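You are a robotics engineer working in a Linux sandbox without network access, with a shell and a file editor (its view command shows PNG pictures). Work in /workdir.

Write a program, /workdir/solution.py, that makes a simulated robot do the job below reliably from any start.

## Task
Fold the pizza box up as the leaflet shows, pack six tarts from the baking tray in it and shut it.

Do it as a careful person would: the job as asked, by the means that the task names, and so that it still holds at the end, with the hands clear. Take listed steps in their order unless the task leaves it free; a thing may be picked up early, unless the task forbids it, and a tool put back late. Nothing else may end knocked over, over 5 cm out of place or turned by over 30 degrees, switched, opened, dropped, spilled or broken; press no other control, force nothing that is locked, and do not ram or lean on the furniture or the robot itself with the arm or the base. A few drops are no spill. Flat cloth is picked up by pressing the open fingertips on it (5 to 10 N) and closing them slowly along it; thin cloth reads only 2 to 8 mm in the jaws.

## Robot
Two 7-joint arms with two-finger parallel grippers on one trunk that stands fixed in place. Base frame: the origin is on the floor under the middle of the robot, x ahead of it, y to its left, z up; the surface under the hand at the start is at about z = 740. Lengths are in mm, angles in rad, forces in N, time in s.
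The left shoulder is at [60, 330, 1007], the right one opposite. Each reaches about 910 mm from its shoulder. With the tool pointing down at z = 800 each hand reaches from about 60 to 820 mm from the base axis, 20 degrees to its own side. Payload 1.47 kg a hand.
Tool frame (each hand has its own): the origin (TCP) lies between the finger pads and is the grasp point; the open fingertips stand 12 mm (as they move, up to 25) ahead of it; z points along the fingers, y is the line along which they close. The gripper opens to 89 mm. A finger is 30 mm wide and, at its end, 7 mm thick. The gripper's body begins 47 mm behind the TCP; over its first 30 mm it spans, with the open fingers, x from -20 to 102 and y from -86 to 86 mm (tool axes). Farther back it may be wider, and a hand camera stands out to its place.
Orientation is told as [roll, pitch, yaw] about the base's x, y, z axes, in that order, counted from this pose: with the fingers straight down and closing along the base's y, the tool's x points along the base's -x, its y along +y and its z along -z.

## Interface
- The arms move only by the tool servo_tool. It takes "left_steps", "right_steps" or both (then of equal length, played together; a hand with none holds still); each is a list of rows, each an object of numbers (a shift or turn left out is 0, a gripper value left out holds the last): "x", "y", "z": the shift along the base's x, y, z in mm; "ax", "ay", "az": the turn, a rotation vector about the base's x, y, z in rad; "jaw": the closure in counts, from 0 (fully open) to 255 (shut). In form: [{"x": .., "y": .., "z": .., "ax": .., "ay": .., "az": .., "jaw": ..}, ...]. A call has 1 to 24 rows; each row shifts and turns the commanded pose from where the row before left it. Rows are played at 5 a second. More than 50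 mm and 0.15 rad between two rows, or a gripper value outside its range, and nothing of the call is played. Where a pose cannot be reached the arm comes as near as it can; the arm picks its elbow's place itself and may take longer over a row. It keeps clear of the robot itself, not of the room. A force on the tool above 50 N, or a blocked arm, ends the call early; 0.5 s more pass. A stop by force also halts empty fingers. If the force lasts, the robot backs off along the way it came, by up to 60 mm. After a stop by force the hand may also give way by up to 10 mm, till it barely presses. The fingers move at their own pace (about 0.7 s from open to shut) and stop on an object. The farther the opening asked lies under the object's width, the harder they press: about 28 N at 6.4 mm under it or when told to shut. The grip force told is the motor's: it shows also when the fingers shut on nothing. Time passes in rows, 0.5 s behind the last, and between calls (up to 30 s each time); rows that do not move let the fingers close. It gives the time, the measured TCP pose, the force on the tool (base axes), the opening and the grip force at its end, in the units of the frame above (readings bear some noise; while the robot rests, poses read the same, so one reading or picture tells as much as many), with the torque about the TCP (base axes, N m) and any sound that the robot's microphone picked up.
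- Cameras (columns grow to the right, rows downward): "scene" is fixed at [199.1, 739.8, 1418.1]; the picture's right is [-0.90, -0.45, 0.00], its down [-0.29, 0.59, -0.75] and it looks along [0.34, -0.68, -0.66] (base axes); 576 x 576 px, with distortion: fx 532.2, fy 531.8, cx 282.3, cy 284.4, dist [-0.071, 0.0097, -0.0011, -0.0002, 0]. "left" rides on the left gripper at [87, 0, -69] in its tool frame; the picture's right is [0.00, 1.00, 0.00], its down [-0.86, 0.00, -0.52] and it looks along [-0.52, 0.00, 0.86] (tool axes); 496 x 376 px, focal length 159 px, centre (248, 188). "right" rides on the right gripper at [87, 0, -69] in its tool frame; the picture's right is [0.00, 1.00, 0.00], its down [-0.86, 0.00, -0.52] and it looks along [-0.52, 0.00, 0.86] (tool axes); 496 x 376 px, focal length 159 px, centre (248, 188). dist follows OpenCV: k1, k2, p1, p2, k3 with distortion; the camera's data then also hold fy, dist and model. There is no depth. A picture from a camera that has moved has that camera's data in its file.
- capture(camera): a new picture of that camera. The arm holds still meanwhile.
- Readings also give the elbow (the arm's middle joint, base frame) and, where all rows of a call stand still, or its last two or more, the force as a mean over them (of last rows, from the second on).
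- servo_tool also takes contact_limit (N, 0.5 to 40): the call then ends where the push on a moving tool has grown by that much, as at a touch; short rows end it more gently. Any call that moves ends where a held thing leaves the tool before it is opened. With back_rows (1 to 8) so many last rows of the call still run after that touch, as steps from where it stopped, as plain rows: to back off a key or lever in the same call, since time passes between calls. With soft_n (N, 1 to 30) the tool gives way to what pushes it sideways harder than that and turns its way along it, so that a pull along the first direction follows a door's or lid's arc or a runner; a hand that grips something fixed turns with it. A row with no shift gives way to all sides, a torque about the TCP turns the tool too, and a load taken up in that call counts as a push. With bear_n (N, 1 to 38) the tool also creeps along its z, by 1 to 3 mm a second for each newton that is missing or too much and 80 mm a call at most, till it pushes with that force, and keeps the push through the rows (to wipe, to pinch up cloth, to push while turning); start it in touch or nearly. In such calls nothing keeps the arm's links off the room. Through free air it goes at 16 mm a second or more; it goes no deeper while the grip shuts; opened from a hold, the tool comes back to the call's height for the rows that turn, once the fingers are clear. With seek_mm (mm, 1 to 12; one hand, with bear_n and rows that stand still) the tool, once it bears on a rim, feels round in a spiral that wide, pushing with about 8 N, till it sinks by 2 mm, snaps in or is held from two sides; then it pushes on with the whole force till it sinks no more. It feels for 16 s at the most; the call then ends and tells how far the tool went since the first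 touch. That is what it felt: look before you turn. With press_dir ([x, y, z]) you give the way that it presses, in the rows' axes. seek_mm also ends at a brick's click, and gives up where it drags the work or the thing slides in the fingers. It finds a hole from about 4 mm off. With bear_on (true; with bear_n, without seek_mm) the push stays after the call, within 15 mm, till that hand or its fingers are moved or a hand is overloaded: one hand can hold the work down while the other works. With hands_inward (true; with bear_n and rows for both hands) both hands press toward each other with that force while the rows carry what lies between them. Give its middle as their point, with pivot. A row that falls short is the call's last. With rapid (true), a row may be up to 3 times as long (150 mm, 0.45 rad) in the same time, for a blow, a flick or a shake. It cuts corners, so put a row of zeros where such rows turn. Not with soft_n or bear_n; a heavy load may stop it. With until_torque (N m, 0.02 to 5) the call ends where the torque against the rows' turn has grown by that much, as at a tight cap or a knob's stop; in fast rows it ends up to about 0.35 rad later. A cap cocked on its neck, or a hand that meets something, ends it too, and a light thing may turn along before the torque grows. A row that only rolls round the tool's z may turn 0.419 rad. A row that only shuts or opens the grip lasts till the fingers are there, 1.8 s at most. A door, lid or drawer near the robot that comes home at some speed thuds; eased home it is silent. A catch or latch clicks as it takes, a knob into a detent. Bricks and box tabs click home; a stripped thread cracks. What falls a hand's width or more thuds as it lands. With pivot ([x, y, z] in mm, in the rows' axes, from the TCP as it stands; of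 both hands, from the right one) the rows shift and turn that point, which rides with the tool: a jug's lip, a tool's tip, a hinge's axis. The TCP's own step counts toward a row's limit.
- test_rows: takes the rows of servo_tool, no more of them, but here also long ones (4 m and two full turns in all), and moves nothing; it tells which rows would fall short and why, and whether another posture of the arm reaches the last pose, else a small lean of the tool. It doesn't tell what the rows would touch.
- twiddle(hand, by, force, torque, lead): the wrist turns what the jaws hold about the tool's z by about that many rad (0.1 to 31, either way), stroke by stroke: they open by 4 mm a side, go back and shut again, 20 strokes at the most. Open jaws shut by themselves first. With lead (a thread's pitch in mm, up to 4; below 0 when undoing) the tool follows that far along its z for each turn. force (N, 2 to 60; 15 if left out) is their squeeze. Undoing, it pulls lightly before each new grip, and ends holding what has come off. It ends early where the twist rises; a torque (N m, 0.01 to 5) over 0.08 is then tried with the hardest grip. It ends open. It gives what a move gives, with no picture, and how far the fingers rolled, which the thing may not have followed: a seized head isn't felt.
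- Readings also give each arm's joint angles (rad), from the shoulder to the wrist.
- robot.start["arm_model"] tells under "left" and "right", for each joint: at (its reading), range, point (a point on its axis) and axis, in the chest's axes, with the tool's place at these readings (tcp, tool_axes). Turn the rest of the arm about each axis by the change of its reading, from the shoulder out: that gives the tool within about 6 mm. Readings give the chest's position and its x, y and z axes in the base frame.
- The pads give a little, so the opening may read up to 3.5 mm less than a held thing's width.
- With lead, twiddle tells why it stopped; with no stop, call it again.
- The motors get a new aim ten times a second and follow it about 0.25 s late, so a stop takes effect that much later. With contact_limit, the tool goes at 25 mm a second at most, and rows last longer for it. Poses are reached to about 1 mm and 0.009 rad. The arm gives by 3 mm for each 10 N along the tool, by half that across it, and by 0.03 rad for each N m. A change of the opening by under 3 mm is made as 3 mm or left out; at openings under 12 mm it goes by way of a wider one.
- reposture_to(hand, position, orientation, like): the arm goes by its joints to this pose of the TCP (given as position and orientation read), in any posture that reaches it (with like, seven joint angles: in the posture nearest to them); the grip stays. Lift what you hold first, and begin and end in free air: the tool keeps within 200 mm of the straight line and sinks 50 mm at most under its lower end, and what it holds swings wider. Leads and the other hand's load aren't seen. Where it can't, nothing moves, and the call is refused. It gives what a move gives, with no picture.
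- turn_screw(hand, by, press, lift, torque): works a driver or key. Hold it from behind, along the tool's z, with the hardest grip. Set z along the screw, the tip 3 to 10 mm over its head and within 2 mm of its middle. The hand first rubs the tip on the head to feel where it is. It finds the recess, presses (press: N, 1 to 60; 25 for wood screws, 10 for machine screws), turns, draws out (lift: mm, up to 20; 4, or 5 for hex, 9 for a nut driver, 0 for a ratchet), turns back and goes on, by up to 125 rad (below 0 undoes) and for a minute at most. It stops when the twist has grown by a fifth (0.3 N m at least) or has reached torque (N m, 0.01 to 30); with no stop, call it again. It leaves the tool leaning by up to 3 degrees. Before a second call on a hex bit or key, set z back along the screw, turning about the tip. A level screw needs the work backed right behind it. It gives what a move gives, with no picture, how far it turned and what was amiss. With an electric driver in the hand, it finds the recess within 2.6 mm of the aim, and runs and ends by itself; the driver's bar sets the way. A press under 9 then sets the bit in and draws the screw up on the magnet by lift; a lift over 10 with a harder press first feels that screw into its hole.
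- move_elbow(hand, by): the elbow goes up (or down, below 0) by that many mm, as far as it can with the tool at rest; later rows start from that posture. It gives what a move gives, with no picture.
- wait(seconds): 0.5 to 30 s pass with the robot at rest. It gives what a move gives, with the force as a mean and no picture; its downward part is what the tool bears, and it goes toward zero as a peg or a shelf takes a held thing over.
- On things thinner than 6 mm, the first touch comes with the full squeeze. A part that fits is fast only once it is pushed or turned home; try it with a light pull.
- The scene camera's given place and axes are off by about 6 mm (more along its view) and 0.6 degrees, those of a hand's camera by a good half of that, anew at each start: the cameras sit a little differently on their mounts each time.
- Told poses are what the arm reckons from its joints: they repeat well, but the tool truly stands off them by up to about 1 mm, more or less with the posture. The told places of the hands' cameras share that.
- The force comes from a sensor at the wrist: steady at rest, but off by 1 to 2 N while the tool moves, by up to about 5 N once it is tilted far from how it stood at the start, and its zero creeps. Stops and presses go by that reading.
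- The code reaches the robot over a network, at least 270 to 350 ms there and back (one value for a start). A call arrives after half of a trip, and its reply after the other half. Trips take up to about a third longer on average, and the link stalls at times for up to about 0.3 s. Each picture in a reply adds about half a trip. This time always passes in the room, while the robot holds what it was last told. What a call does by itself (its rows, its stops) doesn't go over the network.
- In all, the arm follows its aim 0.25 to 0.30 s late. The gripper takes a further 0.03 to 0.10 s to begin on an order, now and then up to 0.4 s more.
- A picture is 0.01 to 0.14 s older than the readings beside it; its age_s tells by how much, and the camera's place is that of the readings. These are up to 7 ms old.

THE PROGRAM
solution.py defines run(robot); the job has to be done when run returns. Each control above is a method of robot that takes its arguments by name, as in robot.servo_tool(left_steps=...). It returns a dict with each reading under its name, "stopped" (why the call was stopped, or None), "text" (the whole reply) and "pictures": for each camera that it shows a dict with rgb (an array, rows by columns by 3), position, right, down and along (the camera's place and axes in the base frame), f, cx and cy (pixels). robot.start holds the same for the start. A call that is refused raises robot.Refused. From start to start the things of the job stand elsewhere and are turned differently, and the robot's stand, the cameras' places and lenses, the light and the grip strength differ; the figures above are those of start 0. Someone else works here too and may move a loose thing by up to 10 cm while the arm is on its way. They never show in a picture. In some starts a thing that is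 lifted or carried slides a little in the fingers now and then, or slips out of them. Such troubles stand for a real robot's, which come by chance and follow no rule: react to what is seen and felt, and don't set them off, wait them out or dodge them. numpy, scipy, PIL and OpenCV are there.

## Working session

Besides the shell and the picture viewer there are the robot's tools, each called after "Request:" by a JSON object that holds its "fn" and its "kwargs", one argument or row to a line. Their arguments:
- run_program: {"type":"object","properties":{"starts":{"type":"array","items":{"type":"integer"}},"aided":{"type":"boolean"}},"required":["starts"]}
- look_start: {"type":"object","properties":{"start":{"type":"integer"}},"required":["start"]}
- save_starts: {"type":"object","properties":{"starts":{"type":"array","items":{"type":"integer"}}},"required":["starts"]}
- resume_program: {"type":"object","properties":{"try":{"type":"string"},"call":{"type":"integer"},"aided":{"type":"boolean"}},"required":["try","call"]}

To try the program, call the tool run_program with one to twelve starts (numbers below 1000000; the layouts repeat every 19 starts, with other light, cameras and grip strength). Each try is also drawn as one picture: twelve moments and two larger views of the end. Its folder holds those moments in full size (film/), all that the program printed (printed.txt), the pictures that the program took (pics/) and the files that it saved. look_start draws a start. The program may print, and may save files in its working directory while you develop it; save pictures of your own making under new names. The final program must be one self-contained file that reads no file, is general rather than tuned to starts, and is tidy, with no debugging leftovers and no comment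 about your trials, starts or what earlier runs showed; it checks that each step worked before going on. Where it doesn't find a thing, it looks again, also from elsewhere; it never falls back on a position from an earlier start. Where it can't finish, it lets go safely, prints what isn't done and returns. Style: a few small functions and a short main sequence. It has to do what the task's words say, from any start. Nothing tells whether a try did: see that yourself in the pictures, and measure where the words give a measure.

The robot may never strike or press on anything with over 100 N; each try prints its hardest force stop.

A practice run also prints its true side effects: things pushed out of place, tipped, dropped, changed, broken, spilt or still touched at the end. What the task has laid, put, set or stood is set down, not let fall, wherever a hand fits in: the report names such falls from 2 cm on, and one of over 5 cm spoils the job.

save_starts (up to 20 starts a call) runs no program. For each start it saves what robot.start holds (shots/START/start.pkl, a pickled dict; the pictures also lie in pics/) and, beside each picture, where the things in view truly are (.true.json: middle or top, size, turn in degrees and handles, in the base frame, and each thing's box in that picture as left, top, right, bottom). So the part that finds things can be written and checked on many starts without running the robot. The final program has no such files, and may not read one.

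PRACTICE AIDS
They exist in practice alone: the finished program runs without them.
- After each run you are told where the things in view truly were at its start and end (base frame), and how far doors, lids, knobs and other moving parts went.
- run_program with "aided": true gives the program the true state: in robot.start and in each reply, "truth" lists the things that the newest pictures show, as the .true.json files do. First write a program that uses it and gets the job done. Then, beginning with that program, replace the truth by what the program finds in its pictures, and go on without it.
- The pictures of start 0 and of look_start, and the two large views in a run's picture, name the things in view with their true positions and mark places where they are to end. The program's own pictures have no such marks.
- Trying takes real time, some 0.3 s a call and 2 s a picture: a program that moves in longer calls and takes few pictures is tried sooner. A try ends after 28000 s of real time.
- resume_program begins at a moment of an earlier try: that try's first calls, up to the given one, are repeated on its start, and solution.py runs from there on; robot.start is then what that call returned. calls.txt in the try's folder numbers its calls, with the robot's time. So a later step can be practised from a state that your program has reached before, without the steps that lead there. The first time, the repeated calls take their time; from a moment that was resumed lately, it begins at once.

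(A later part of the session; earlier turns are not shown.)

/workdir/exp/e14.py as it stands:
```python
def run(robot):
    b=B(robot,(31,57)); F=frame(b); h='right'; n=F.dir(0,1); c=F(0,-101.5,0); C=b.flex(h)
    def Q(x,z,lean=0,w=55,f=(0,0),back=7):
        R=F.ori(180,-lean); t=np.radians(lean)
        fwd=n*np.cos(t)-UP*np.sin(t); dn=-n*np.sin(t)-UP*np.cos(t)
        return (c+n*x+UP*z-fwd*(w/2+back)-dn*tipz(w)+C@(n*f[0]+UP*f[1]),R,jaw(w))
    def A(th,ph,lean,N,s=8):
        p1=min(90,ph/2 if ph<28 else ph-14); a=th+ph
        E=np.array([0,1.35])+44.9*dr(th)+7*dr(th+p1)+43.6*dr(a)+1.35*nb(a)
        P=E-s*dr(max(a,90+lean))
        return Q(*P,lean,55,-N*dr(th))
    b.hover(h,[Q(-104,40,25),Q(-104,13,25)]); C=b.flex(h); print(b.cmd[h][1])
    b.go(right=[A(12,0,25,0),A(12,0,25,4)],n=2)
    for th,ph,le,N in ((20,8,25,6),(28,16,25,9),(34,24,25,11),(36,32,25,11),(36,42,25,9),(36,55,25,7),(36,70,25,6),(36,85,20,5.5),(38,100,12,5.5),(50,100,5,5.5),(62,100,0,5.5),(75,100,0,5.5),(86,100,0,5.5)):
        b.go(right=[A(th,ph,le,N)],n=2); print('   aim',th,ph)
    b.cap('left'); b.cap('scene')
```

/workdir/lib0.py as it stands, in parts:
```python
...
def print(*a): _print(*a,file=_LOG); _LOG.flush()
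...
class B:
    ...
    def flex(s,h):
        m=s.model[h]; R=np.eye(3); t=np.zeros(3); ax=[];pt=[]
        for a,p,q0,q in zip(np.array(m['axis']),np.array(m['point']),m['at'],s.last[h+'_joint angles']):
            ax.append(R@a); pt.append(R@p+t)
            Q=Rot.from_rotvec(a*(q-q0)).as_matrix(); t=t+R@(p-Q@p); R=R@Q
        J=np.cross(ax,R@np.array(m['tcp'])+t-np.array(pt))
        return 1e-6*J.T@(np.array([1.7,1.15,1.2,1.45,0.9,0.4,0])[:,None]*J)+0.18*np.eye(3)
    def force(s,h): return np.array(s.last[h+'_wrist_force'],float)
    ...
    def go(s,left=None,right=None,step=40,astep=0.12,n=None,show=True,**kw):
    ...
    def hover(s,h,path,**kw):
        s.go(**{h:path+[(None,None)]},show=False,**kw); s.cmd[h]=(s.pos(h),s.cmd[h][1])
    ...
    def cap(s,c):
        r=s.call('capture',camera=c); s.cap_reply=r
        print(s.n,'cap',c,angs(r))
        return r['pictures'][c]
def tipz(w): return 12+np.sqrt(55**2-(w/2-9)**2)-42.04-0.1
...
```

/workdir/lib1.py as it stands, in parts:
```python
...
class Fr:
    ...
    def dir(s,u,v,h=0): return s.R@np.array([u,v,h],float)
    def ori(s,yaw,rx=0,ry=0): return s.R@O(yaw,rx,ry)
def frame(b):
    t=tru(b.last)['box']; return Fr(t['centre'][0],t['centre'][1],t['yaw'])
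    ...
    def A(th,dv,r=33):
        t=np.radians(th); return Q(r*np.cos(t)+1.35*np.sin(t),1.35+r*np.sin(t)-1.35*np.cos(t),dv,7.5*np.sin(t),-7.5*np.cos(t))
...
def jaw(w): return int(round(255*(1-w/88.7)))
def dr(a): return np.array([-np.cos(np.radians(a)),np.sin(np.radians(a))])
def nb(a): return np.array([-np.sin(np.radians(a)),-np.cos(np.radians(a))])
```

```bash
cd /workdir; ./lg | cut -c1-200 | tail -48; ./mont - 2 1.5
```

```text
/workdir/runs/032_start0
[[ 1.   0.1  0. ]
 [ 0.1 -0.9 -0.4]
 [ 0.   0.4 -0.9]]
59 r [486.3 -16.2 786.9] e [ 0.5 -3.4  0.1] F [ 0.3 -4.6  0.7] w 55.6   box 464 203 741 y6 t0 |FW=14 LB=88.2 LS=84.3 RB=87.9 RS=82.3
60 r [484.3  -5.1 805.4] e [-0.1  0.2  0.1] F [-0.5 -0.1 -0.6] w 55.6   box 464 203 741 y6 t0 |FW=14 LB=88.2 LS=84.3 RB=87.9 RS=82.3
   aim 20 8
61 r [481.8   6.9 821.7] e [-0.4  0.2  0.3] F [-0.7  0.3 -0.5] w 55.6   box 464 203 741 y6 t0 |FW=14 LB=88.2 LS=84.3 RB=87.9 RS=82.3
   aim 28 16
62 r [479.9  19.6 832.1] e [-0.4  0.7 -0.3] F [ 0.   0.  -0.3] w 55.6   box 464 203 741 y6 t0 |FW=14 LB=88.2 LS=84.3 RB=87.9 RS=82.3
   aim 34 24
63 r [478.8  27.1 837. ] e [-0.6  0.2 -0.8] F [-0.4  0.1 -0.5] w 55.6   box 464 203 741 y6 t0 |FW=14 LB=88.2 LS=84.3 RB=87.9 RS=82.3
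   aim 36 32
64 r [478.9  33.8 841.4] e [-0.4  0.2  0.1] F [-0.6  0.1 -0.5] w 55.6   box 464 203 741 y6 t0 |FW=14 LB=88.2 LS=84.3 RB=87.9 RS=82.3
   aim 36 42
65 r [478.9  43.8 843.6] e [0.1 0.4 0. ] F [-0.5  0.  -0.7] w 55.6   box 464 203 741 y6 t0 |FW=14 LB=88.2 LS=84.3 RB=87.9 RS=82.3
   aim 36 55
66 r [477.3  56.3 842.6] e [-0.5  0.5 -0. ] F [-0.8 -0.1 -0.5] w 55.6   box 464 203 741 y6 t0 |FW=14 LB=88.2 LS=84.3 RB=87.9 RS=82.3
   aim 36 70
67 r [476.9  64.6 836.2] e [-0.2  0.5 -0.4] F [-0.6 -0.3 -0.3] w 55.6   box 464 203 741 y6 t0 |FW=14 LB=88.2 LS=84.3 RB=87.8 RS=82.3
   aim 36 85
68 r [476.1  71.8 826.8] e [-0.2  0.9  0.1] F [ 0.  -0.1 -0.3] w 55.6   box 464 203 741 y6 t0 |FW=14 LB=88.2 LF=87.7 LS=84.3 RF=89.2
   aim 38 100
69 r [475.   79.5 821.9] e [-0.4  0.5 -0.4] F [-0.3  0.  -0.1] w 55.6   box 464 203 741 y6 t0 |FW=14 LB=88.2 LF=87.7 LS=84.3 RF=89.2
   aim 50 100
70 r [474.5  88.  816. ] e [-0.   0.1 -0.4] F [-0.1  0.1  0.2] w 55.6   box 464 203 741 y6 t0 |FW=14 LB=88.2 LF=87.7 LS=84.3 RF=89.2
   aim 62 100
71 r [473.3  99.3 810.3] e [-0.2  0.6 -0.2] F [ 0.  -0.1  0.1] w 55.6   box 464 203 741 y6 t0 |FW=14 LB=88.2 LF=87.7 LS=84.3 RF=89.2
   aim 75 100
72 r [473.1 106.9 803. ] e [ 0.2  0.3 -0.6] F [0. 0. 0.] w 55.6   box 464 203 741 y6 t0 |FW=14 LB=88.2 LF=87.7 LS=84.3 RF=89.2
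   aim 86 100
73 cap left box 464 203 741 y6 t0 |FW=14 LB=88.2 LF=87.7 LS=84.3 RF=89.2
74 cap scene box 464 203 741 y6 t0 |FW=14 LB=88.2 LF=87.7 LS=84.3 RF=89.2
```

```bash
cd /workdir; python3 - <<'E'
s=open('exp/e14.py').read()
s=s.replace("for th,ph,le,N in ((20,8,25,6),","for th,ph,le,N in ((14,1,25,6),(16,3,25,7),(18,5,25,8),(20,8,25,8),(24,12,25,9),")
s=s.replace("b.go(right=[A(th,ph,le,N)],n=2); print('   aim',th,ph)","b.go(right=[A(th,ph,le,N)],n=2); print('   aim',th,ph)\n        if th in(14,18): b.cap('right')\n        if np.linalg.norm(b.force(h))<1.5: break")
open('exp/e14.py','w').write(s)
E
cat lib0.py lib1.py exp/e14.py > solution.py
```

```text
(no output)
```

Request:
{"fn": "resume_program", "kwargs": {
  "try": "031_start0",
  "call": 57,
  "aided": true
}}

```text
start 0: the program ran to its end; ended at 184 s after 13 calls; force stops 0; side effects: pizza box is still touched; picture: runs/033_start0/film.png
truly, at the start (base frame, mm): pizza box middle [590.0, 131.0, 741.0], turned 0.0 degrees; tart middle [659.0, -205.0, 754.0], turned 14.0 degrees; pizza box inside top [590.0, 132.0, 743.0], turned 0.0 degrees; tart middle [661.0, -122.0, 754.0], turned -43.0 degrees; tart middle [493.0, -118.0, 754.0], turned 89.0 degrees; tart middle [577.0, -120.0, 754.0], turned -157.0 degrees; tart middle [491.0, -201.0, 754.0], turned 146.0 degrees; tart middle [575.0, -203.0, 754.0], turned -100.0 degrees; pizza box left side middle [471.0, 130.0, 741.0], turned to 0.0 degrees (shut 90.0, open 0.0); baking tray middle [576.0, -162.0, 744.0], turned 89.0 degrees; pizza box left front ear middle [472.0, 3.0, 741.0], turned to -0.0 degrees (shut 90.0, open 0.0); pizza box left back ear middle [471.0, 254.0, 741.0], turned to 0.0 degrees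 (shut 90.0, open 0.0); rinse arm middle [655.0, -360.0, 762.0], turned 0.0 degrees; wash nozzle middle [545.0, -515.0, 764.0], turned -90.0 degrees; wash arm middle [655.0, -435.0, 764.0], turned 0.0 degrees; pizza box front wall middle [591.0, 6.0, 741.0], turned to -0.0 degrees (shut 90.0, open 0.0)
truly, at the end (base frame, mm): pizza box middle [464.0, 203.0, 741.0], turned 6.0 degrees; tart middle [659.0, -205.0, 754.0], turned 14.0 degrees; pizza box inside top [463.0, 205.0, 743.0], turned 6.0 degrees; tart middle [661.0, -122.0, 754.0], turned -43.0 degrees; tart middle [493.0, -118.0, 754.0], turned 89.0 degrees; tart middle [577.0, -120.0, 754.0], turned -157.0 degrees; tart middle [491.0, -201.0, 754.0], turned 146.0 degrees; tart middle [575.0, -203.0, 754.0], turned -100.0 degrees; pizza box inner wall middle [481.0, 30.0, 758.0], turned to 0.5 degrees (shut 90.0, open 0.0); pizza box wall top middle [478.0, 55.0, 752.0], turned to 0.2 degrees (shut 90.0, open 0.0); pizza box left side middle [365.0, 193.0, 764.0], turned to 84.3 degrees (shut 90.0, open 0.0); pizza box left back ear middle [381.0, 294.0, 766.0], turned to 88.2 degrees (shut 90.0, open 0.0); pizza box back wall middle [451.0, 327.0, 741.0], turned to 0.2 degrees (shut 90.0, open 0.0); pizza box front wall middle [476.0, 80.0, 746.0], turned to 12.6 degrees (shut 90.0, open 0.0); pizza box right side middle [563.0, 213.0, 764.0], turned to 82.3 degrees (shut 90.0, open 0.0); pizza box left front ear middle [403.0, 97.0, 767.0], turned to 87.7 degrees (shut 90.0, open 0.0)
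truly, parts that move: pizza box left side turns from 90 (shut) to 0 (open) degrees: 0 at the start, 0 to 84.3 on the way, 84.3 at the end; pizza box left front ear turns from 90 (shut) to 0 (open) degrees: -0 at the start, -0 to 87.7 on the way, 87.7 at the end; pizza box left back ear turns from 90 (shut) to 0 (open) degrees: 0 at the start, 0 to 88.2 on the way, 88.2 at the end; pizza box front wall turns from 90 (shut) to 0 (open) degrees: -0 at the start, -0 to 29.1 on the way, 12.6 at the end; pizza box inner wall turns from 90 (shut) to 0 (open) degrees: 0.2 at the start, 0.2 to 4.3 on the way, 0.5 at the end; pizza box wall top turns from 90 (shut) to 0 (open) degrees: -0.1 at the start, -0.1 to 5.1 on the way, 0.2 at the end; pizza box back wall turns from 90 (shut) to 0 (open) degrees: 0.1 at the start, 0.1 to 0.2 on the way, 0.2 at the end; pizza box right side turns from 90 (shut) to 0 (open) degrees: 82.3 at the start, 82.3 to 82.3 on the way, 82.3 at the end
```

```bash
cd /workdir; ./lg | cut -c1-200 | tail -48; ./mont - 2 1.5
```

```text
/workdir/runs/033_start0
[[ 1.   0.1  0. ]
 [ 0.1 -0.9 -0.4]
 [ 0.   0.4 -0.9]]
59 r [486.3 -16.2 786.6] e [ 0.5 -3.4 -0.2] F [ 0.6 -4.4  0.6] w 55.6   box 464 203 741 y6 t0 |FW=13.6 LB=88.2 LF=87.7 LS=84.3 RF=89.2 RS=82.3
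60 r [485.  -10.3 790.4] e [ 0.  -0.2 -0.3] F [-0.9 -1.4  0.3] w 55.6   box 464 203 741 y6 t0 |FW=12.2 LB=88.2 LF=87.7 LS=84.3 RF=89.2 RS=82.3
   aim 14 1
61 cap right box 464 203 741 y6 t0 |FW=12.1 LB=88.2 LF=87.7 LS=84.3 RS=82.3
62 r [484.8  -8.4 795. ] e [ 0.3 -0.4 -0.4] F [ 0.  -2.5 -0.3] w 55.6   box 464 203 741 y6 t0 |FW=15.2 LB=88.2 LF=87.7 LS=84.3 RS=82.3
   aim 16 3
63 r [484.6  -6.5 799.2] e [ 0.6 -0.9 -0.7] F [ 1.1 -2.4 -0.2] w 55.6   box 464 203 741 y6 t0 |FW=17.6 IW=0.7 LB=88.2 LF=87.7 LS=84.3 RS=82.3 WT=1
   aim 18 5
64 cap right box 464 203 741 y6 t0 |FW=17.6 IW=0.7 LB=88.2 LF=87.7 LS=84.3 RS=82.3 WT=1
65 r [483.9  -4.4 804.8] e [ 0.2 -0.8 -0.3] F [-0.1 -2.3  0. ] w 55.6   box 464 203 741 y6 t0 |FW=20.2 IW=1.5 LB=88.2 LF=87.7 LS=84.3 RS=82.3 WT=1.9
   aim 20 8
66 r [483.4   0.8 813.7] e [ 0.6 -0.8  0.2] F [ 0.2 -2.8 -0.1] w 55.6   box 464 203 741 y6 t0 |FW=25 IW=2.9 LB=88.2 LF=87.7 LS=84.3 RS=82.3 WT=3.5
   aim 24 12
67 r [482.7   6.5 821.2] e [ 0.5 -0.2 -0.2] F [-0.2 -2.7 -0.3] w 55.6   box 464 203 741 y6 t0 |FW=29.1 IW=4.3 LB=88.2 LF=87.7 LS=84.3 RS=82.3 WT=5.1
   aim 28 16
68 r [479.7  18.7 832.2] e [-0.6 -0.2 -0.2] F [-0.6  0.3 -0.4] w 55.6   box 464 203 741 y6 t0 |FW=12.6 IW=0.5 LB=88.2 LF=87.7 LS=84.3 RS=82.3
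   aim 34 24
69 cap left box 464 203 741 y6 t0 |FW=12.6 IW=0.5 LB=88.2 LF=87.7 LS=84.3 RS=82.3
70 cap scene box 464 203 741 y6 t0 |FW=12.6 IW=0.5 LB=88.2 LF=87.7 LS=84.3 RS=82.3
```

View /workdir/tmp/a.png

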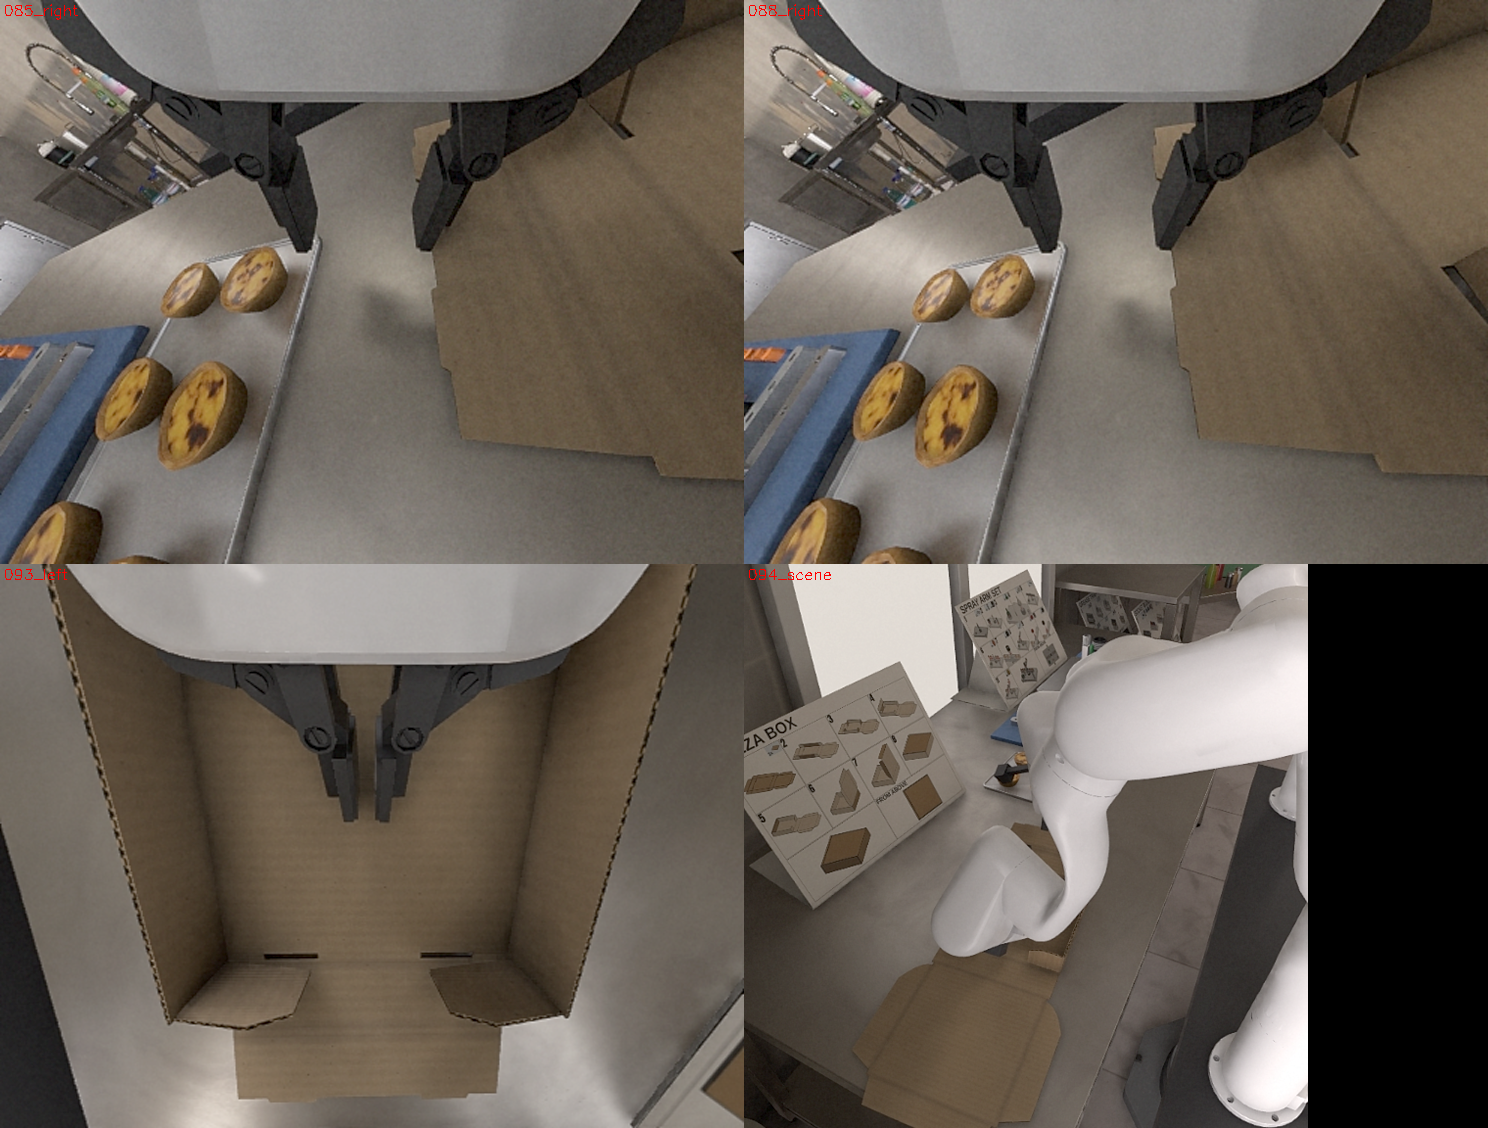

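```bash
cd /workdir; cat > exp/e14.py <<'E'
def run(robot):
    b=B(robot,(31,57)); F=frame(b); h='right'; n=F.dir(0,1); c=F(0,-101.5,0); C=b.flex(h)
    def Q(x,z,lean=0,w=0,f=(0,0),back=7):
        R=F.ori(180,-lean); t=np.radians(lean)
        fwd=n*np.cos(t)-UP*np.sin(t); dn=-n*np.sin(t)-UP*np.cos(t)
        return (c+n*x+UP*z-fwd*(w/2+back)-dn*tipz(w)+C@(n*f[0]+UP*f[1]),R,jaw(w))
    def A(th,ph,lean,N,s=8):
        p1=min(90,ph/2 if ph<28 else ph-14); a=th+ph
        E=np.array([0,1.35])+44.9*dr(th)+7*dr(th+p1)+43.6*dr(a)+1.35*nb(a)
        P=E-s*dr(max(a,90+lean))
        return Q(*P,lean,0,-N*dr(th))
    b.hover(h,[Q(-104,40,25),Q(-104,13,25)]); C=b.flex(h); print(b.cmd[h][1])
    b.go(right=[A(12,0,25,0),A(12,0,25,5)],n=2)
    for th,ph,le,N in ((16,3,25,7),(20,8,25,8),(28,16,25,10),(34,24,25,11),(36,32,25,11),(36,42,25,9),(36,55,25,7),(36,70,25,6),(36,85,20,5.5),(38,100,12,5.5),(50,100,5,5.5),(62,100,0,5.5),(75,100,0,5.5),(86,92,0,5.5)):
        b.go(right=[A(th,ph,le,N)],n=2); print('   aim',th,ph)
        if np.linalg.norm(b.force(h))<1.2: break
    b.cap('left'); b.cap('right')
E
cat lib0.py lib1.py exp/e14.py > solution.py
```

```text
(no output)
```

Request:
{"fn": "resume_program", "kwargs": {
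  "try": "031_start0",
  "call": 57,
  "aided": true
}}

```text
start 0: the program ran to its end; ended at 192 s after 18 calls; force stops 0; side effects: pizza box is still touched; pizza box inner is still touched; picture: runs/034_start0/film.png
truly, at the start (base frame, mm): pizza box middle [590.0, 131.0, 741.0], turned 0.0 degrees; tart middle [659.0, -205.0, 754.0], turned 14.0 degrees; pizza box inside top [590.0, 132.0, 743.0], turned 0.0 degrees; tart middle [661.0, -122.0, 754.0], turned -43.0 degrees; tart middle [493.0, -118.0, 754.0], turned 89.0 degrees; tart middle [577.0, -120.0, 754.0], turned -157.0 degrees; tart middle [491.0, -201.0, 754.0], turned 146.0 degrees; tart middle [575.0, -203.0, 754.0], turned -100.0 degrees; pizza box left side middle [471.0, 130.0, 741.0], turned to 0.0 degrees (shut 90.0, open 0.0); baking tray middle [576.0, -162.0, 744.0], turned 89.0 degrees; pizza box left front ear middle [472.0, 3.0, 741.0], turned to -0.0 degrees (shut 90.0, open 0.0); pizza box left back ear middle [471.0, 254.0, 741.0], turned to 0.0 degrees (shut 90.0, open 0.0); rinse arm middle [655.0, -360.0, 762.0], turned 0.0 degrees; wash nozzle middle [545.0, -515.0, 764.0], turned -90.0 degrees; wash arm middle [655.0, -435.0, 764.0], turned 0.0 degrees; pizza box front wall middle [591.0, 6.0, 741.0], turned to -0.0 degrees (shut 90.0, open 0.0)
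truly, at the end (base frame, mm): pizza box middle [464.0, 203.0, 741.0], turned 6.0 degrees; pizza box inside top [464.0, 205.0, 743.0], turned 6.0 degrees; tart middle [661.0, -122.0, 754.0], turned -43.0 degrees; tart middle [493.0, -118.0, 754.0], turned 89.0 degrees; pizza box inner wall middle [472.0, 124.0, 788.0], turned to 8.3 degrees (shut 90.0, open 0.0); pizza box wall top middle [474.0, 99.0, 787.0], turned to 88.4 degrees (shut 90.0, open 0.0); pizza box front wall middle [474.0, 99.0, 764.0], turned to 81.6 degrees (shut 90.0, open 0.0); pizza box left front ear middle [403.0, 108.0, 765.0], turned to 108.2 degrees (shut 90.0, open 0.0); pizza box right front ear middle [544.0, 124.0, 765.0], turned to 114.3 degrees (shut 90.0, open 0.0); pizza box left side middle [367.0, 194.0, 764.0], turned to 87.4 degrees (shut 90.0, open 0.0); pizza box left back ear middle [382.0, 295.0, 765.0], turned to 88.2 degrees (shut 90.0, open 0.0); pizza box back wall middle [451.0, 327.0, 741.0], turned to 0.2 degrees (shut 90.0, open 0.0); pizza box right back ear middle [526.0, 309.0, 765.0], turned to 87.8 degrees (shut 90.0, open 0.0); pizza box right side middle [561.0, 213.0, 764.0], turned to 87.1 degrees (shut 90.0, open 0.0); pizza box lid middle [440.0, 445.0, 742.0], turned to -0.1 degrees (shut 90.0, open 0.0); pizza box left lid wing middle [330.0, 438.0, 742.0], turned to 1.2 degrees (shut 90.0, open 0.0)
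truly, parts that move: pizza box left side turns from 90 (shut) to 0 (open) degrees: 0 at the start, 0 to 87.4 on the way, 87.4 at the end; pizza box left front ear turns from 90 (shut) to 0 (open) degrees: -0 at the start, -0 to 108.2 on the way, 108.2 at the end; pizza box left back ear turns from 90 (shut) to 0 (open) degrees: 0 at the start, 0 to 88.2 on the way, 88.2 at the end; pizza box front wall turns from 90 (shut) to 0 (open) degrees: -0 at the start, -0 to 81.6 on the way, 81.6 at the end; pizza box inner wall turns from 90 (shut) to 0 (open) degrees: 0.2 at the start, 0.2 to 14.9 on the way, 8.3 at the end; pizza box wall top turns from 90 (shut) to 0 (open) degrees: -0.1 at the start, -0.1 to 89.5 on the way, 88.4 at the end; pizza box back wall turns from 90 (shut) to 0 (open) degrees: 0.1 at the start, 0.1 to 0.2 on the way, 0.2 at the end; pizza box right side turns from 90 (shut) to 0 (open) degrees: 82.3 at the start, 82.3 to 87.1 on the way, 87.1 at the end
```

```bash
cd /workdir; ./lg | cut -c1-200 | tail -48; ./mont - 2 1.5
```

```text
/workdir/runs/034_start0
[[ 1.   0.1  0. ]
 [ 0.1 -0.9 -0.4]
 [ 0.   0.4 -0.9]]
59 r [484.5   3.7 777.7] e [  2.  -10.2   0.3] F [ -1.1 -12.5   2.4] w 0.0   box 464 203 741 y6 t0 |FW=11 LB=88.2 LF=87.7 LS=84.3 RF=89.2 RS=82.3
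60 r [484.4   6.8 787. ] e [  2.9 -11.    1. ] F [ -1.5 -14.    3.9] w 0.0   box 464 203 741 y6 t0 |FW=12.9 IW=4 LB=88.2 LF=87.7 LS=84.3 RF=89.2 RS=82.3 WT=3.9
   aim 16 3
61 r [484.1  11.1 797.7] e [  3.4 -11.1   1.9] F [ -0.6 -14.4   4.5] w 0.0   box 464 203 741 y6 t0 |FW=18.2 IW=5.6 LB=88.2 LF=87.7 LS=84.3 RF=89.2 RS=82.3 WT=6
   aim 20 8
62 r [482.6  24.7 815.7] e [ 3.8 -8.6  3.8] F [ -0.4 -11.1   7. ] w 0.0   box 464 203 741 y6 t0 |FW=21.9 IW=14.7 LB=88.2 LF=87.7 LS=84.3 RF=89.2 RS=82.3 WT=17.5
   aim 28 16
63 r [481.   39.8 826.8] e [ 3.8 -4.8  3.8] F [ 2.3 -5.5  4.6] w 0.0   box 464 203 741 y6 t0 |FW=25.9 IW=14.9 LB=88.2 LF=87.7 LS=84.3 RF=89.2 RS=82.3 WT=32.2
   aim 34 24
64 r [479.8  49.1 831.9] e [ 3.4 -3.5  3.5] F [ 2.9 -4.4  3.8] w 0.0   box 464 203 741 y6 t0 |FW=30.2 IW=14.9 LB=88.2 LF=87.7 LS=84.3 RF=89.2 RS=82.3 WT=37
   aim 36 32
65 r [478.7  56.3 835.1] e [ 2.4 -3.1  3.2] F [ 1.4 -3.4  3.1] w 0.0   box 464 203 741 y6 t0 |FW=34 IW=14.7 LB=88.2 LF=87.7 LS=84.3 RF=89.2 RS=82.3 WT=40.4
   aim 36 42
66 r [477.7  67.  836.5] e [ 1.8 -2.2  2.3] F [ 0.5 -2.9  2.3] w 0.0   box 464 203 741 y6 t0 |FW=36.6 IW=14.4 LB=88.2 LF=87.7 LS=84.3 RF=89.2 RS=82.3 WT=49.2
   aim 36 55
67 r [476.7  79.8 835.2] e [ 1.8 -1.7  2. ] F [ 1.2 -2.4  1.3] w 0.0   box 464 203 741 y6 t0 |FW=38.8 IW=12.9 LB=88.2 LF=87.7 LS=84.3 RF=89.2 RS=82.3 WT=62.1
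   aim 36 70
68 r [474.9  89.2 831.2] e [ 0.8 -1.4  1.7] F [ 0.9 -2.4  0.9] w 0.0   box 464 203 741 y6 t0 |FW=41.5 IW=12.3 LB=88.2 LF=87.7 LS=84.3 RF=89.2 RS=82.3 WT=73.3
   aim 36 85
69 r [473.7  98.1 824.6] e [ 0.4 -0.   1.3] F [ 0.6 -2.1  1.7] w 0.0   box 464 203 741 y6 t0 |FW=45.7 IW=11.4 LB=88.2 LF=87.7 LS=84.3 RF=89.2 RS=82.3 WT=84.6
   aim 38 100
70 r [472.8 105.8 824. ] e [ 0.4 -0.6  1.7] F [-0.7 -2.2  1.9] w 0.0   box 464 203 741 y6 t0 |FW=53.7 IW=9.2 LB=88.2 LF=87.7 LS=84.3 RF=89.2 RS=82.3 WT=86.5
   aim 50 100
71 r [472.3 114.6 820.9] e [ 0.7 -0.6  2.1] F [ 0.  -2.5  1.9] w 0.0   box 464 203 741 y6 t0 |FW=62.6 IW=8.8 LB=88.2 LF=87.7 LS=84.3 RF=92 RS=82.3 WT=89.5
   aim 62 100
72 r [471.1 125.9 816.3] e [ 0.5 -0.   3.4] F [ 0.3 -1.5  4.4] w 0.0   box 464 203 741 y6 t0 |FW=74.7 IW=8.8 LB=88.2 LF=100.5 LS=85.8 RF=106.3 RS=84.9 WT=89.1
   aim 75 100
73 r [470.1 133.6 813.6] e [ 0.1 -0.   1.7] F [-0.4 -2.   3.1] w 0.0   box 464 203 741 y6 t0 |FW=81.4 IW=8.3 LB=88.2 LF=108.1 LS=87.4 RF=114.1 RS=87.1 WT=88.4
   aim 86 92
74 cap left box 464 203 741 y6 t0 |FW=81.5 IW=8.3 LB=88.2 LF=108.2 LS=87.4 RF=114.2 RS=87.1 WT=88.4
75 cap right box 464 203 741 y6 t0 |FW=81.5 IW=8.3 LB=88.2 LF=108.2 LS=87.4 RB=87.8 RF=114.3 RS=87.1 WT=88.4
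```

```bash
cd /workdir; cat > exp/e15.py <<'E'
def run(robot):
    b=B(robot,(31,57)); F=frame(b); h='right'; n=F.dir(0,1); c=F(0,-101.5,0); C=b.flex(h)
    def Q(x,z,lean=0,w=0,f=(0,0),back=7):
        R=F.ori(180,-lean); t=np.radians(lean)
        fwd=n*np.cos(t)-UP*np.sin(t); dn=-n*np.sin(t)-UP*np.cos(t)
        return (c+n*x+UP*z-fwd*(w/2+back)-dn*tipz(w)+C@(n*f[0]+UP*f[1]),R,jaw(w))
    def A(th,ph,lean,N,s=5,w=0):
        p1=min(90,ph/2 if ph<28 else ph-12); a=th+ph
        E=np.array([0,1.35])+44.9*dr(th)+7*dr(th+p1)+43.6*dr(a)+1.35*nb(a)
        P=E-s*dr(max(a,90+lean))
        return Q(*P,lean,w,-N*dr(th))
    b.hover(h,[Q(-106,40,25),Q(-106,15,25)]); C=b.flex(h)
    b.go(right=[A(12,0,25,0),A(12,0,25,6)],n=2)
    for th,ph,le,N,s in ((16,3,25,8,5),(20,8,25,10,5),(28,16,25,12,5),(32,26,25,12,5),(34,38,25,9,5),(36,55,25,6,6),(38,70,22,4,7),(40,85,15,4,8),(50,82,8,3,8),(62,78,0,3,8),(75,76,0,3,8),(84,77,0,3,8),(90,80,0,3,8),(90,86,0,4,8)):
        b.go(right=[A(th,ph,le,N,s)],n=2); print('   aim',th,ph)
        if np.linalg.norm(b.force(h))<1.2: break
    b.cap('left')
    b.go(right=[A(90,86,0,4,8,w) for w in (13,19,25,31,37,43,49,55)],n=1)
    b.cap('left')
    for ph,w in ((95,55),(105,52),(115,42),(125,36),(135,31),(145,27),(155,22),(165,16),(172,12),(180,5)):
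        P=np.array([7,46.25])+31*dr(90+ph)+1.35*nb(90+ph)
        b.go(right=[Q(*P,0,w,(0,-6*np.cos(np.radians(ph-90))),0)],n=2); print('   aim',ph,b.last['text'][-200:] if ph>170 else '')
    b.cap('left')
    b.go(right=[Q(14,16,0,22,back=0)],n=3); b.go(right=[Q(14,80,0,22,back=0)],n=4)
    b.cap('left')
E
cat lib0.py lib1.py exp/e15.py > solution.py
```

```text
(no output)
```

Request:
{"fn": "resume_program", "kwargs": {
  "try": "031_start0",
  "call": 57,
  "aided": true
}}

```text
start 0: the program crashed; ended at 180 s after 8 calls; force stops 0; side effects: pizza box is still touched; picture: runs/035_start0/film.png
truly, at the start (base frame, mm): pizza box middle [590.0, 131.0, 741.0], turned 0.0 degrees; tart middle [659.0, -205.0, 754.0], turned 14.0 degrees; pizza box inside top [590.0, 132.0, 743.0], turned 0.0 degrees; tart middle [661.0, -122.0, 754.0], turned -43.0 degrees; tart middle [493.0, -118.0, 754.0], turned 89.0 degrees; tart middle [577.0, -120.0, 754.0], turned -157.0 degrees; tart middle [491.0, -201.0, 754.0], turned 146.0 degrees; tart middle [575.0, -203.0, 754.0], turned -100.0 degrees; pizza box left side middle [471.0, 130.0, 741.0], turned to 0.0 degrees (shut 90.0, open 0.0); baking tray middle [576.0, -162.0, 744.0], turned 89.0 degrees; pizza box left front ear middle [472.0, 3.0, 741.0], turned to -0.0 degrees (shut 90.0, open 0.0); pizza box left back ear middle [471.0, 254.0, 741.0], turned to 0.0 degrees (shut 90.0, open 0.0); rinse arm middle [655.0, -360.0, 762.0], turned 0.0 degrees; wash nozzle middle [545.0, -515.0, 764.0], turned -90.0 degrees; wash arm middle [655.0, -435.0, 764.0], turned 0.0 degrees; pizza box front wall middle [591.0, 6.0, 741.0], turned to -0.0 degrees (shut 90.0, open 0.0)
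truly, at the end (base frame, mm): pizza box middle [464.0, 204.0, 741.0], turned 6.0 degrees; tart middle [659.0, -205.0, 754.0], turned 14.0 degrees; pizza box inside top [464.0, 205.0, 743.0], turned 6.0 degrees; tart middle [661.0, -122.0, 754.0], turned -43.0 degrees; tart middle [493.0, -118.0, 754.0], turned 89.0 degrees; tart middle [577.0, -120.0, 754.0], turned -157.0 degrees; tart middle [491.0, -201.0, 754.0], turned 146.0 degrees; tart middle [575.0, -203.0, 754.0], turned -100.0 degrees; pizza box inner wall middle [481.0, 33.0, 764.0], turned to 1.4 degrees (shut 90.0, open 0.0); pizza box wall top middle [479.0, 56.0, 754.0], turned to 9.0 degrees (shut 90.0, open 0.0); pizza box front wall middle [476.0, 81.0, 747.0], turned to 13.8 degrees (shut 90.0, open 0.0); pizza box left side middle [365.0, 194.0, 764.0], turned to 84.3 degrees (shut 90.0, open 0.0); pizza box left back ear middle [381.0, 295.0, 766.0], turned to 88.2 degrees (shut 90.0, open 0.0); pizza box back wall middle [451.0, 327.0, 741.0], turned to 0.2 degrees (shut 90.0, open 0.0); pizza box right side middle [563.0, 213.0, 764.0], turned to 82.3 degrees (shut 90.0, open 0.0); pizza box left front ear middle [404.0, 98.0, 767.0], turned to 87.7 degrees (shut 90.0, open 0.0)
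truly, parts that move: pizza box left side turns from 90 (shut) to 0 (open) degrees: 0 at the start, 0 to 84.3 on the way, 84.3 at the end; pizza box left front ear turns from 90 (shut) to 0 (open) degrees: -0 at the start, -0 to 87.7 on the way, 87.7 at the end; pizza box left back ear turns from 90 (shut) to 0 (open) degrees: 0 at the start, 0 to 88.2 on the way, 88.2 at the end; pizza box front wall turns from 90 (shut) to 0 (open) degrees: -0 at the start, -0 to 18.8 on the way, 13.8 at the end; pizza box inner wall turns from 90 (shut) to 0 (open) degrees: 0.2 at the start, 0.2 to 16.8 on the way, 1.4 at the end; pizza box wall top turns from 90 (shut) to 0 (open) degrees: -0.1 at the start, -0.1 to 26 on the way, 9 at the end; pizza box back wall turns from 90 (shut) to 0 (open) degrees: 0.1 at the start, 0.1 to 0.2 on the way, 0.2 at the end; pizza box right side turns from 90 (shut) to 0 (open) degrees: 82.3 at the start, 82.3 to 82.3 on the way, 82.3 at the end
Traceback (most recent call last):
  File "solution.py", line 183, in run
    b.go(right=[A(90,86,0,4,8,w) for w in (13,19,25,31,37,43,49,55)],n=1)
    ~~~~^^^^^^^^^^^^^^^^^^^^^^^^^^^^^^^^^^^^^^^^^^^^^^^^^^^^^^^^^^^^^^^^^
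  File "solution.py", line 67, in go
    r=s.call('servo_tool',**rows,**kw)
  File "solution.py", line 41, in call
    r=getattr(s.r,name)(**kw); s.n+=1
Refused: row 1 steps farther than a row can; nothing moved
```

```bash
cd /workdir; ./lg | cut -c1-200 | sed 's/LB=[0-9.]* //; s/RB=[0-9.]* //' | tail -70; ./mont - 2 1.5
```

```text
/workdir/runs/035_start0
59 r [484.7   5.  780.9] e [  2.6 -11.1   0.8] F [ -1.6 -15.4   3.3] w 0.0   box 464 203 741 y6 t0 |FW=12 LF=87.7 LS=84.3 RF=89.2 RS=82.3
60 r [484.7   8.7 790.3] e [  3.6 -11.3   1.6] F [ -0.3 -15.3   4.9] w 0.0   box 464 203 741 y6 t0 |FW=12.6 IW=5.7 LF=87.7 LS=84.3 RF=89.2 RS=82.3 WT=5.6
   aim 16 3
61 r [484.   14.5 801.1] e [  4.1 -10.7   2.8] F [  0.4 -14.5   5.9] w 0.0   box 464 203 741 y6 t0 |FW=14.8 IW=10.7 LF=87.7 LS=84.3 RF=89.2 RS=82.3 WT=11.1
   aim 20 8
62 r [482.3  30.1 818.3] e [ 4.4 -6.   4. ] F [ 1.6 -8.4  6. ] w 0.0   box 464 204 741 y6 t0 |FW=18.8 IW=16.8 LF=87.7 LS=84.3 RF=89.2 RS=82.3 WT=26
   aim 28 16
63 r [477.1  46.4 824.9] e [0.2 0.5 0.6] F [-0.4  0.2 -0.5] w 0.0   box 464 204 741 y6 t0 |FW=13.8 IW=1.4 LF=87.7 LS=84.3 RF=89.2 RS=82.3 WT=9
   aim 32 26
64 cap left box 464 204 741 y6 t0 |FW=13.8 IW=1.4 LF=87.7 LS=84.3 RF=89.2 RS=82.3 WT=9
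Traceback (most recent call last):
  File "solution.py", line 183, in run
    b.go(right=[A(90,86,0,4,8,w) for w in (13,19,25,31,37,43,49,55)],n=1)
    ~~~~^^^^^^^^^^^^^^^^^^^^^^^^^^^^^^^^^^^^^^^^^^^^^^^^^^^^^^^^^^^^^^^^^
  File "solution.py", line 67, in go
    r=s.call('servo_tool',**rows,**kw)
  File "solution.py", line 41, in call
    r=getattr(s.r,name)(**kw); s.n+=1
Refused: row 1 steps farther than a row can; nothing moved
```

```bash
cd /workdir; ./mont 034 2 1.8
```

```text
(no output)
```

View /workdir/tmp/a.png

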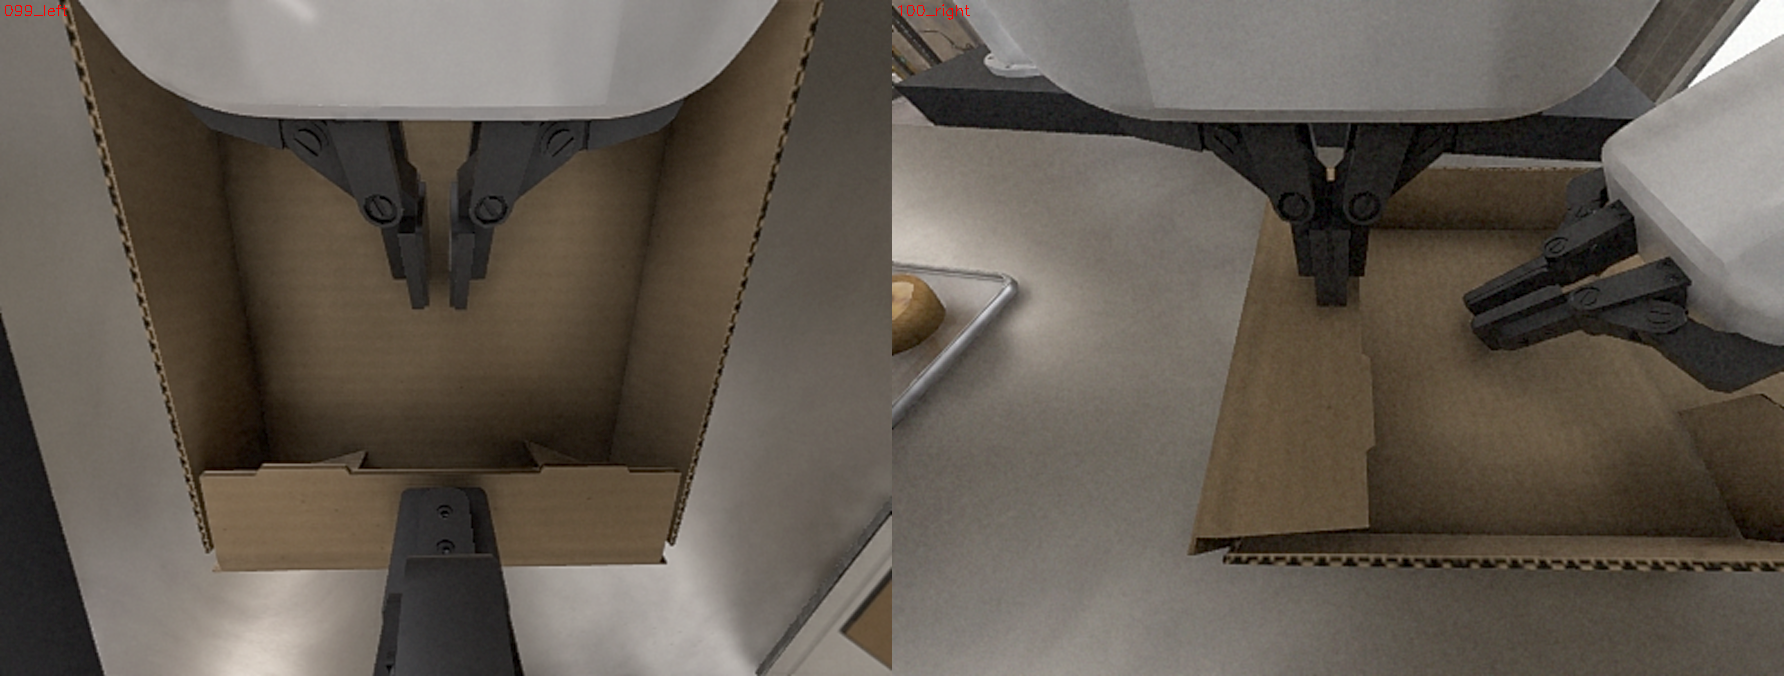

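```bash
cd /workdir; cat > exp/e15.py <<'E'
def run(robot):
    b=B(robot,(31,57)); F=frame(b); h='right'; n=F.dir(0,1); c=F(0,-101.5,0); C=b.flex(h)
    def Q(x,z,lean=0,w=0,f=(0,0),back=7):
        R=F.ori(180,-lean); t=np.radians(lean)
        fwd=n*np.cos(t)-UP*np.sin(t); dn=-n*np.sin(t)-UP*np.cos(t)
        return (c+n*x+UP*z-fwd*(w/2+back)-dn*tipz(w)+C@(n*f[0]+UP*f[1]),R,jaw(w))
    def A(th,ph,lean,N,s=9,w=0):
        p1=min(90,ph/2 if ph<28 else ph-12); a=th+ph
        E=np.array([0,1.35])+44.9*dr(th)+7*dr(th+p1)+43.6*dr(a)+1.35*nb(a)
        P=E-s*dr(max(a,90+lean))
        k=6*nb(90+lean)-5*dr(90+lean); P=P+k
        if a>90+lean: P=P+nb(a)*max(0,-k@nb(a))
        return Q(*P,lean,w,-N*dr(th))
    b.hover(h,[Q(-112,40,25),Q(-112,7,25)]); C=b.flex(h)
    b.go(right=[A(12,0,25,0),A(12,0,25,7)],n=2)
    for th,ph,le,N,s in ((16,3,25,9,9),(20,8,25,11,9),(25,18,25,12,9),(28,30,25,12,9),(30,42,25,9,9),(33,56,25,6,9),(36,70,22,4,9),(40,85,15,4,8),(50,82,8,3,7),(62,78,0,3,6),(75,76,0,3,5),(84,77,0,3,4),(90,80,0,3,3),(90,86,0,4,3)):
        b.go(right=[A(th,ph,le,N,s)],n=2); print('   aim',th,ph)
        if np.linalg.norm(b.force(h))<1.2: return
    b.cap('left')
    b.go(right=[A(90,86,0,4,3,w) for w in (13,19,25,31,37,43,49,55)],n=1)
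    b.cap('left')
    for ph,w in ((95,55),(105,52),(115,42),(125,36),(135,31),(145,27),(155,22),(165,16),(172,12),(180,5)):
        P=np.array([7,46.25])+30*dr(90+ph)+1.35*nb(90+ph)
        b.go(right=[Q(*P,0,w,(0,-6*np.cos(np.radians(ph-90))),0)],n=2); print('   aim',ph,b.last['text'][-200:] if ph>170 else '')
    b.cap('left')
    b.go(right=[Q(14,16,0,22,back=0)],n=3); b.go(right=[Q(14,80,0,22,back=0)],n=4)
    b.cap('left')
E
cat lib0.py lib1.py exp/e15.py > solution.py
```

```text
(no output)
```

Request:
{"fn": "resume_program", "kwargs": {
  "try": "031_start0",
  "call": 57,
  "aided": true
}}

```text
start 0: the program ran to its end; ended at 214 s after 33 calls; force stops 0; side effects: pizza box is still touched; picture: runs/036_start0/film.png
truly, at the start (base frame, mm): pizza box middle [590.0, 131.0, 741.0], turned 0.0 degrees; tart middle [659.0, -205.0, 754.0], turned 14.0 degrees; pizza box inside top [590.0, 132.0, 743.0], turned 0.0 degrees; tart middle [661.0, -122.0, 754.0], turned -43.0 degrees; tart middle [493.0, -118.0, 754.0], turned 89.0 degrees; tart middle [577.0, -120.0, 754.0], turned -157.0 degrees; tart middle [491.0, -201.0, 754.0], turned 146.0 degrees; tart middle [575.0, -203.0, 754.0], turned -100.0 degrees; pizza box left side middle [471.0, 130.0, 741.0], turned to 0.0 degrees (shut 90.0, open 0.0); baking tray middle [576.0, -162.0, 744.0], turned 89.0 degrees; pizza box left front ear middle [472.0, 3.0, 741.0], turned to -0.0 degrees (shut 90.0, open 0.0); pizza box left back ear middle [471.0, 254.0, 741.0], turned to 0.0 degrees (shut 90.0, open 0.0); rinse arm middle [655.0, -360.0, 762.0], turned 0.0 degrees; wash nozzle middle [545.0, -515.0, 764.0], turned -90.0 degrees; wash arm middle [655.0, -435.0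, 764.0], turned 0.0 degrees; pizza box front wall middle [591.0, 6.0, 741.0], turned to -0.0 degrees (shut 90.0, open 0.0)
truly, at the end (base frame, mm): pizza box middle [464.0, 203.0, 741.0], turned 6.0 degrees; tart middle [659.0, -205.0, 754.0], turned 14.0 degrees; pizza box inside top [464.0, 205.0, 743.0], turned 6.0 degrees; tart middle [661.0, -122.0, 754.0], turned -43.0 degrees; tart middle [493.0, -118.0, 754.0], turned 89.0 degrees; tart middle [577.0, -120.0, 754.0], turned -157.0 degrees; tart middle [491.0, -201.0, 754.0], turned 146.0 degrees; pizza box inner wall middle [475.0, 94.0, 797.0], turned to 34.4 degrees (shut 90.0, open 0.0); pizza box wall top middle [477.0, 75.0, 780.0], turned to 56.6 degrees (shut 90.0, open 0.0); pizza box front wall middle [475.0, 88.0, 759.0], turned to 51.8 degrees (shut 90.0, open 0.0); pizza box left side middle [367.0, 193.0, 764.0], turned to 87.1 degrees (shut 90.0, open 0.0); pizza box left back ear middle [382.0, 294.0, 765.0], turned to 88.2 degrees (shut 90.0, open 0.0); pizza box back wall middle [452.0, 327.0, 741.0], turned to 0.2 degrees (shut 90.0, open 0.0); pizza box right back ear middle [527.0, 309.0, 766.0], turned to 87.8 degrees (shut 90.0, open 0.0); pizza box right side middle [562.0, 213.0, 764.0], turned to 85.2 degrees (shut 90.0, open 0.0); pizza box right front ear middle [543.0, 112.0, 766.0], turned to 88.5 degrees (shut 90.0, open 0.0)
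truly, parts that move: pizza box left side turns from 90 (shut) to 0 (open) degrees: 0 at the start, 0 to 90.2 on the way, 87.1 at the end; pizza box left front ear turns from 90 (shut) to 0 (open) degrees: -0 at the start, -0 to 100.5 on the way, 87.7 at the end; pizza box left back ear turns from 90 (shut) to 0 (open) degrees: 0 at the start, 0 to 88.2 on the way, 88.2 at the end; pizza box front wall turns from 90 (shut) to 0 (open) degrees: -0 at the start, -0 to 91.2 on the way, 51.8 at the end; pizza box inner wall turns from 90 (shut) to 0 (open) degrees: 0.2 at the start, 0.2 to 61.7 on the way, 34.4 at the end; pizza box wall top turns from 90 (shut) to 0 (open) degrees: -0.1 at the start, -0.1 to 98.3 on the way, 56.6 at the end; pizza box back wall turns from 90 (shut) to 0 (open) degrees: 0.1 at the start, 0.1 to 0.2 on the way, 0.2 at the end; pizza box right side turns from 90 (shut) to 0 (open) degrees: 82.3 at the start, 82.3 to 90.7 on the way, 85.2 at the end
```

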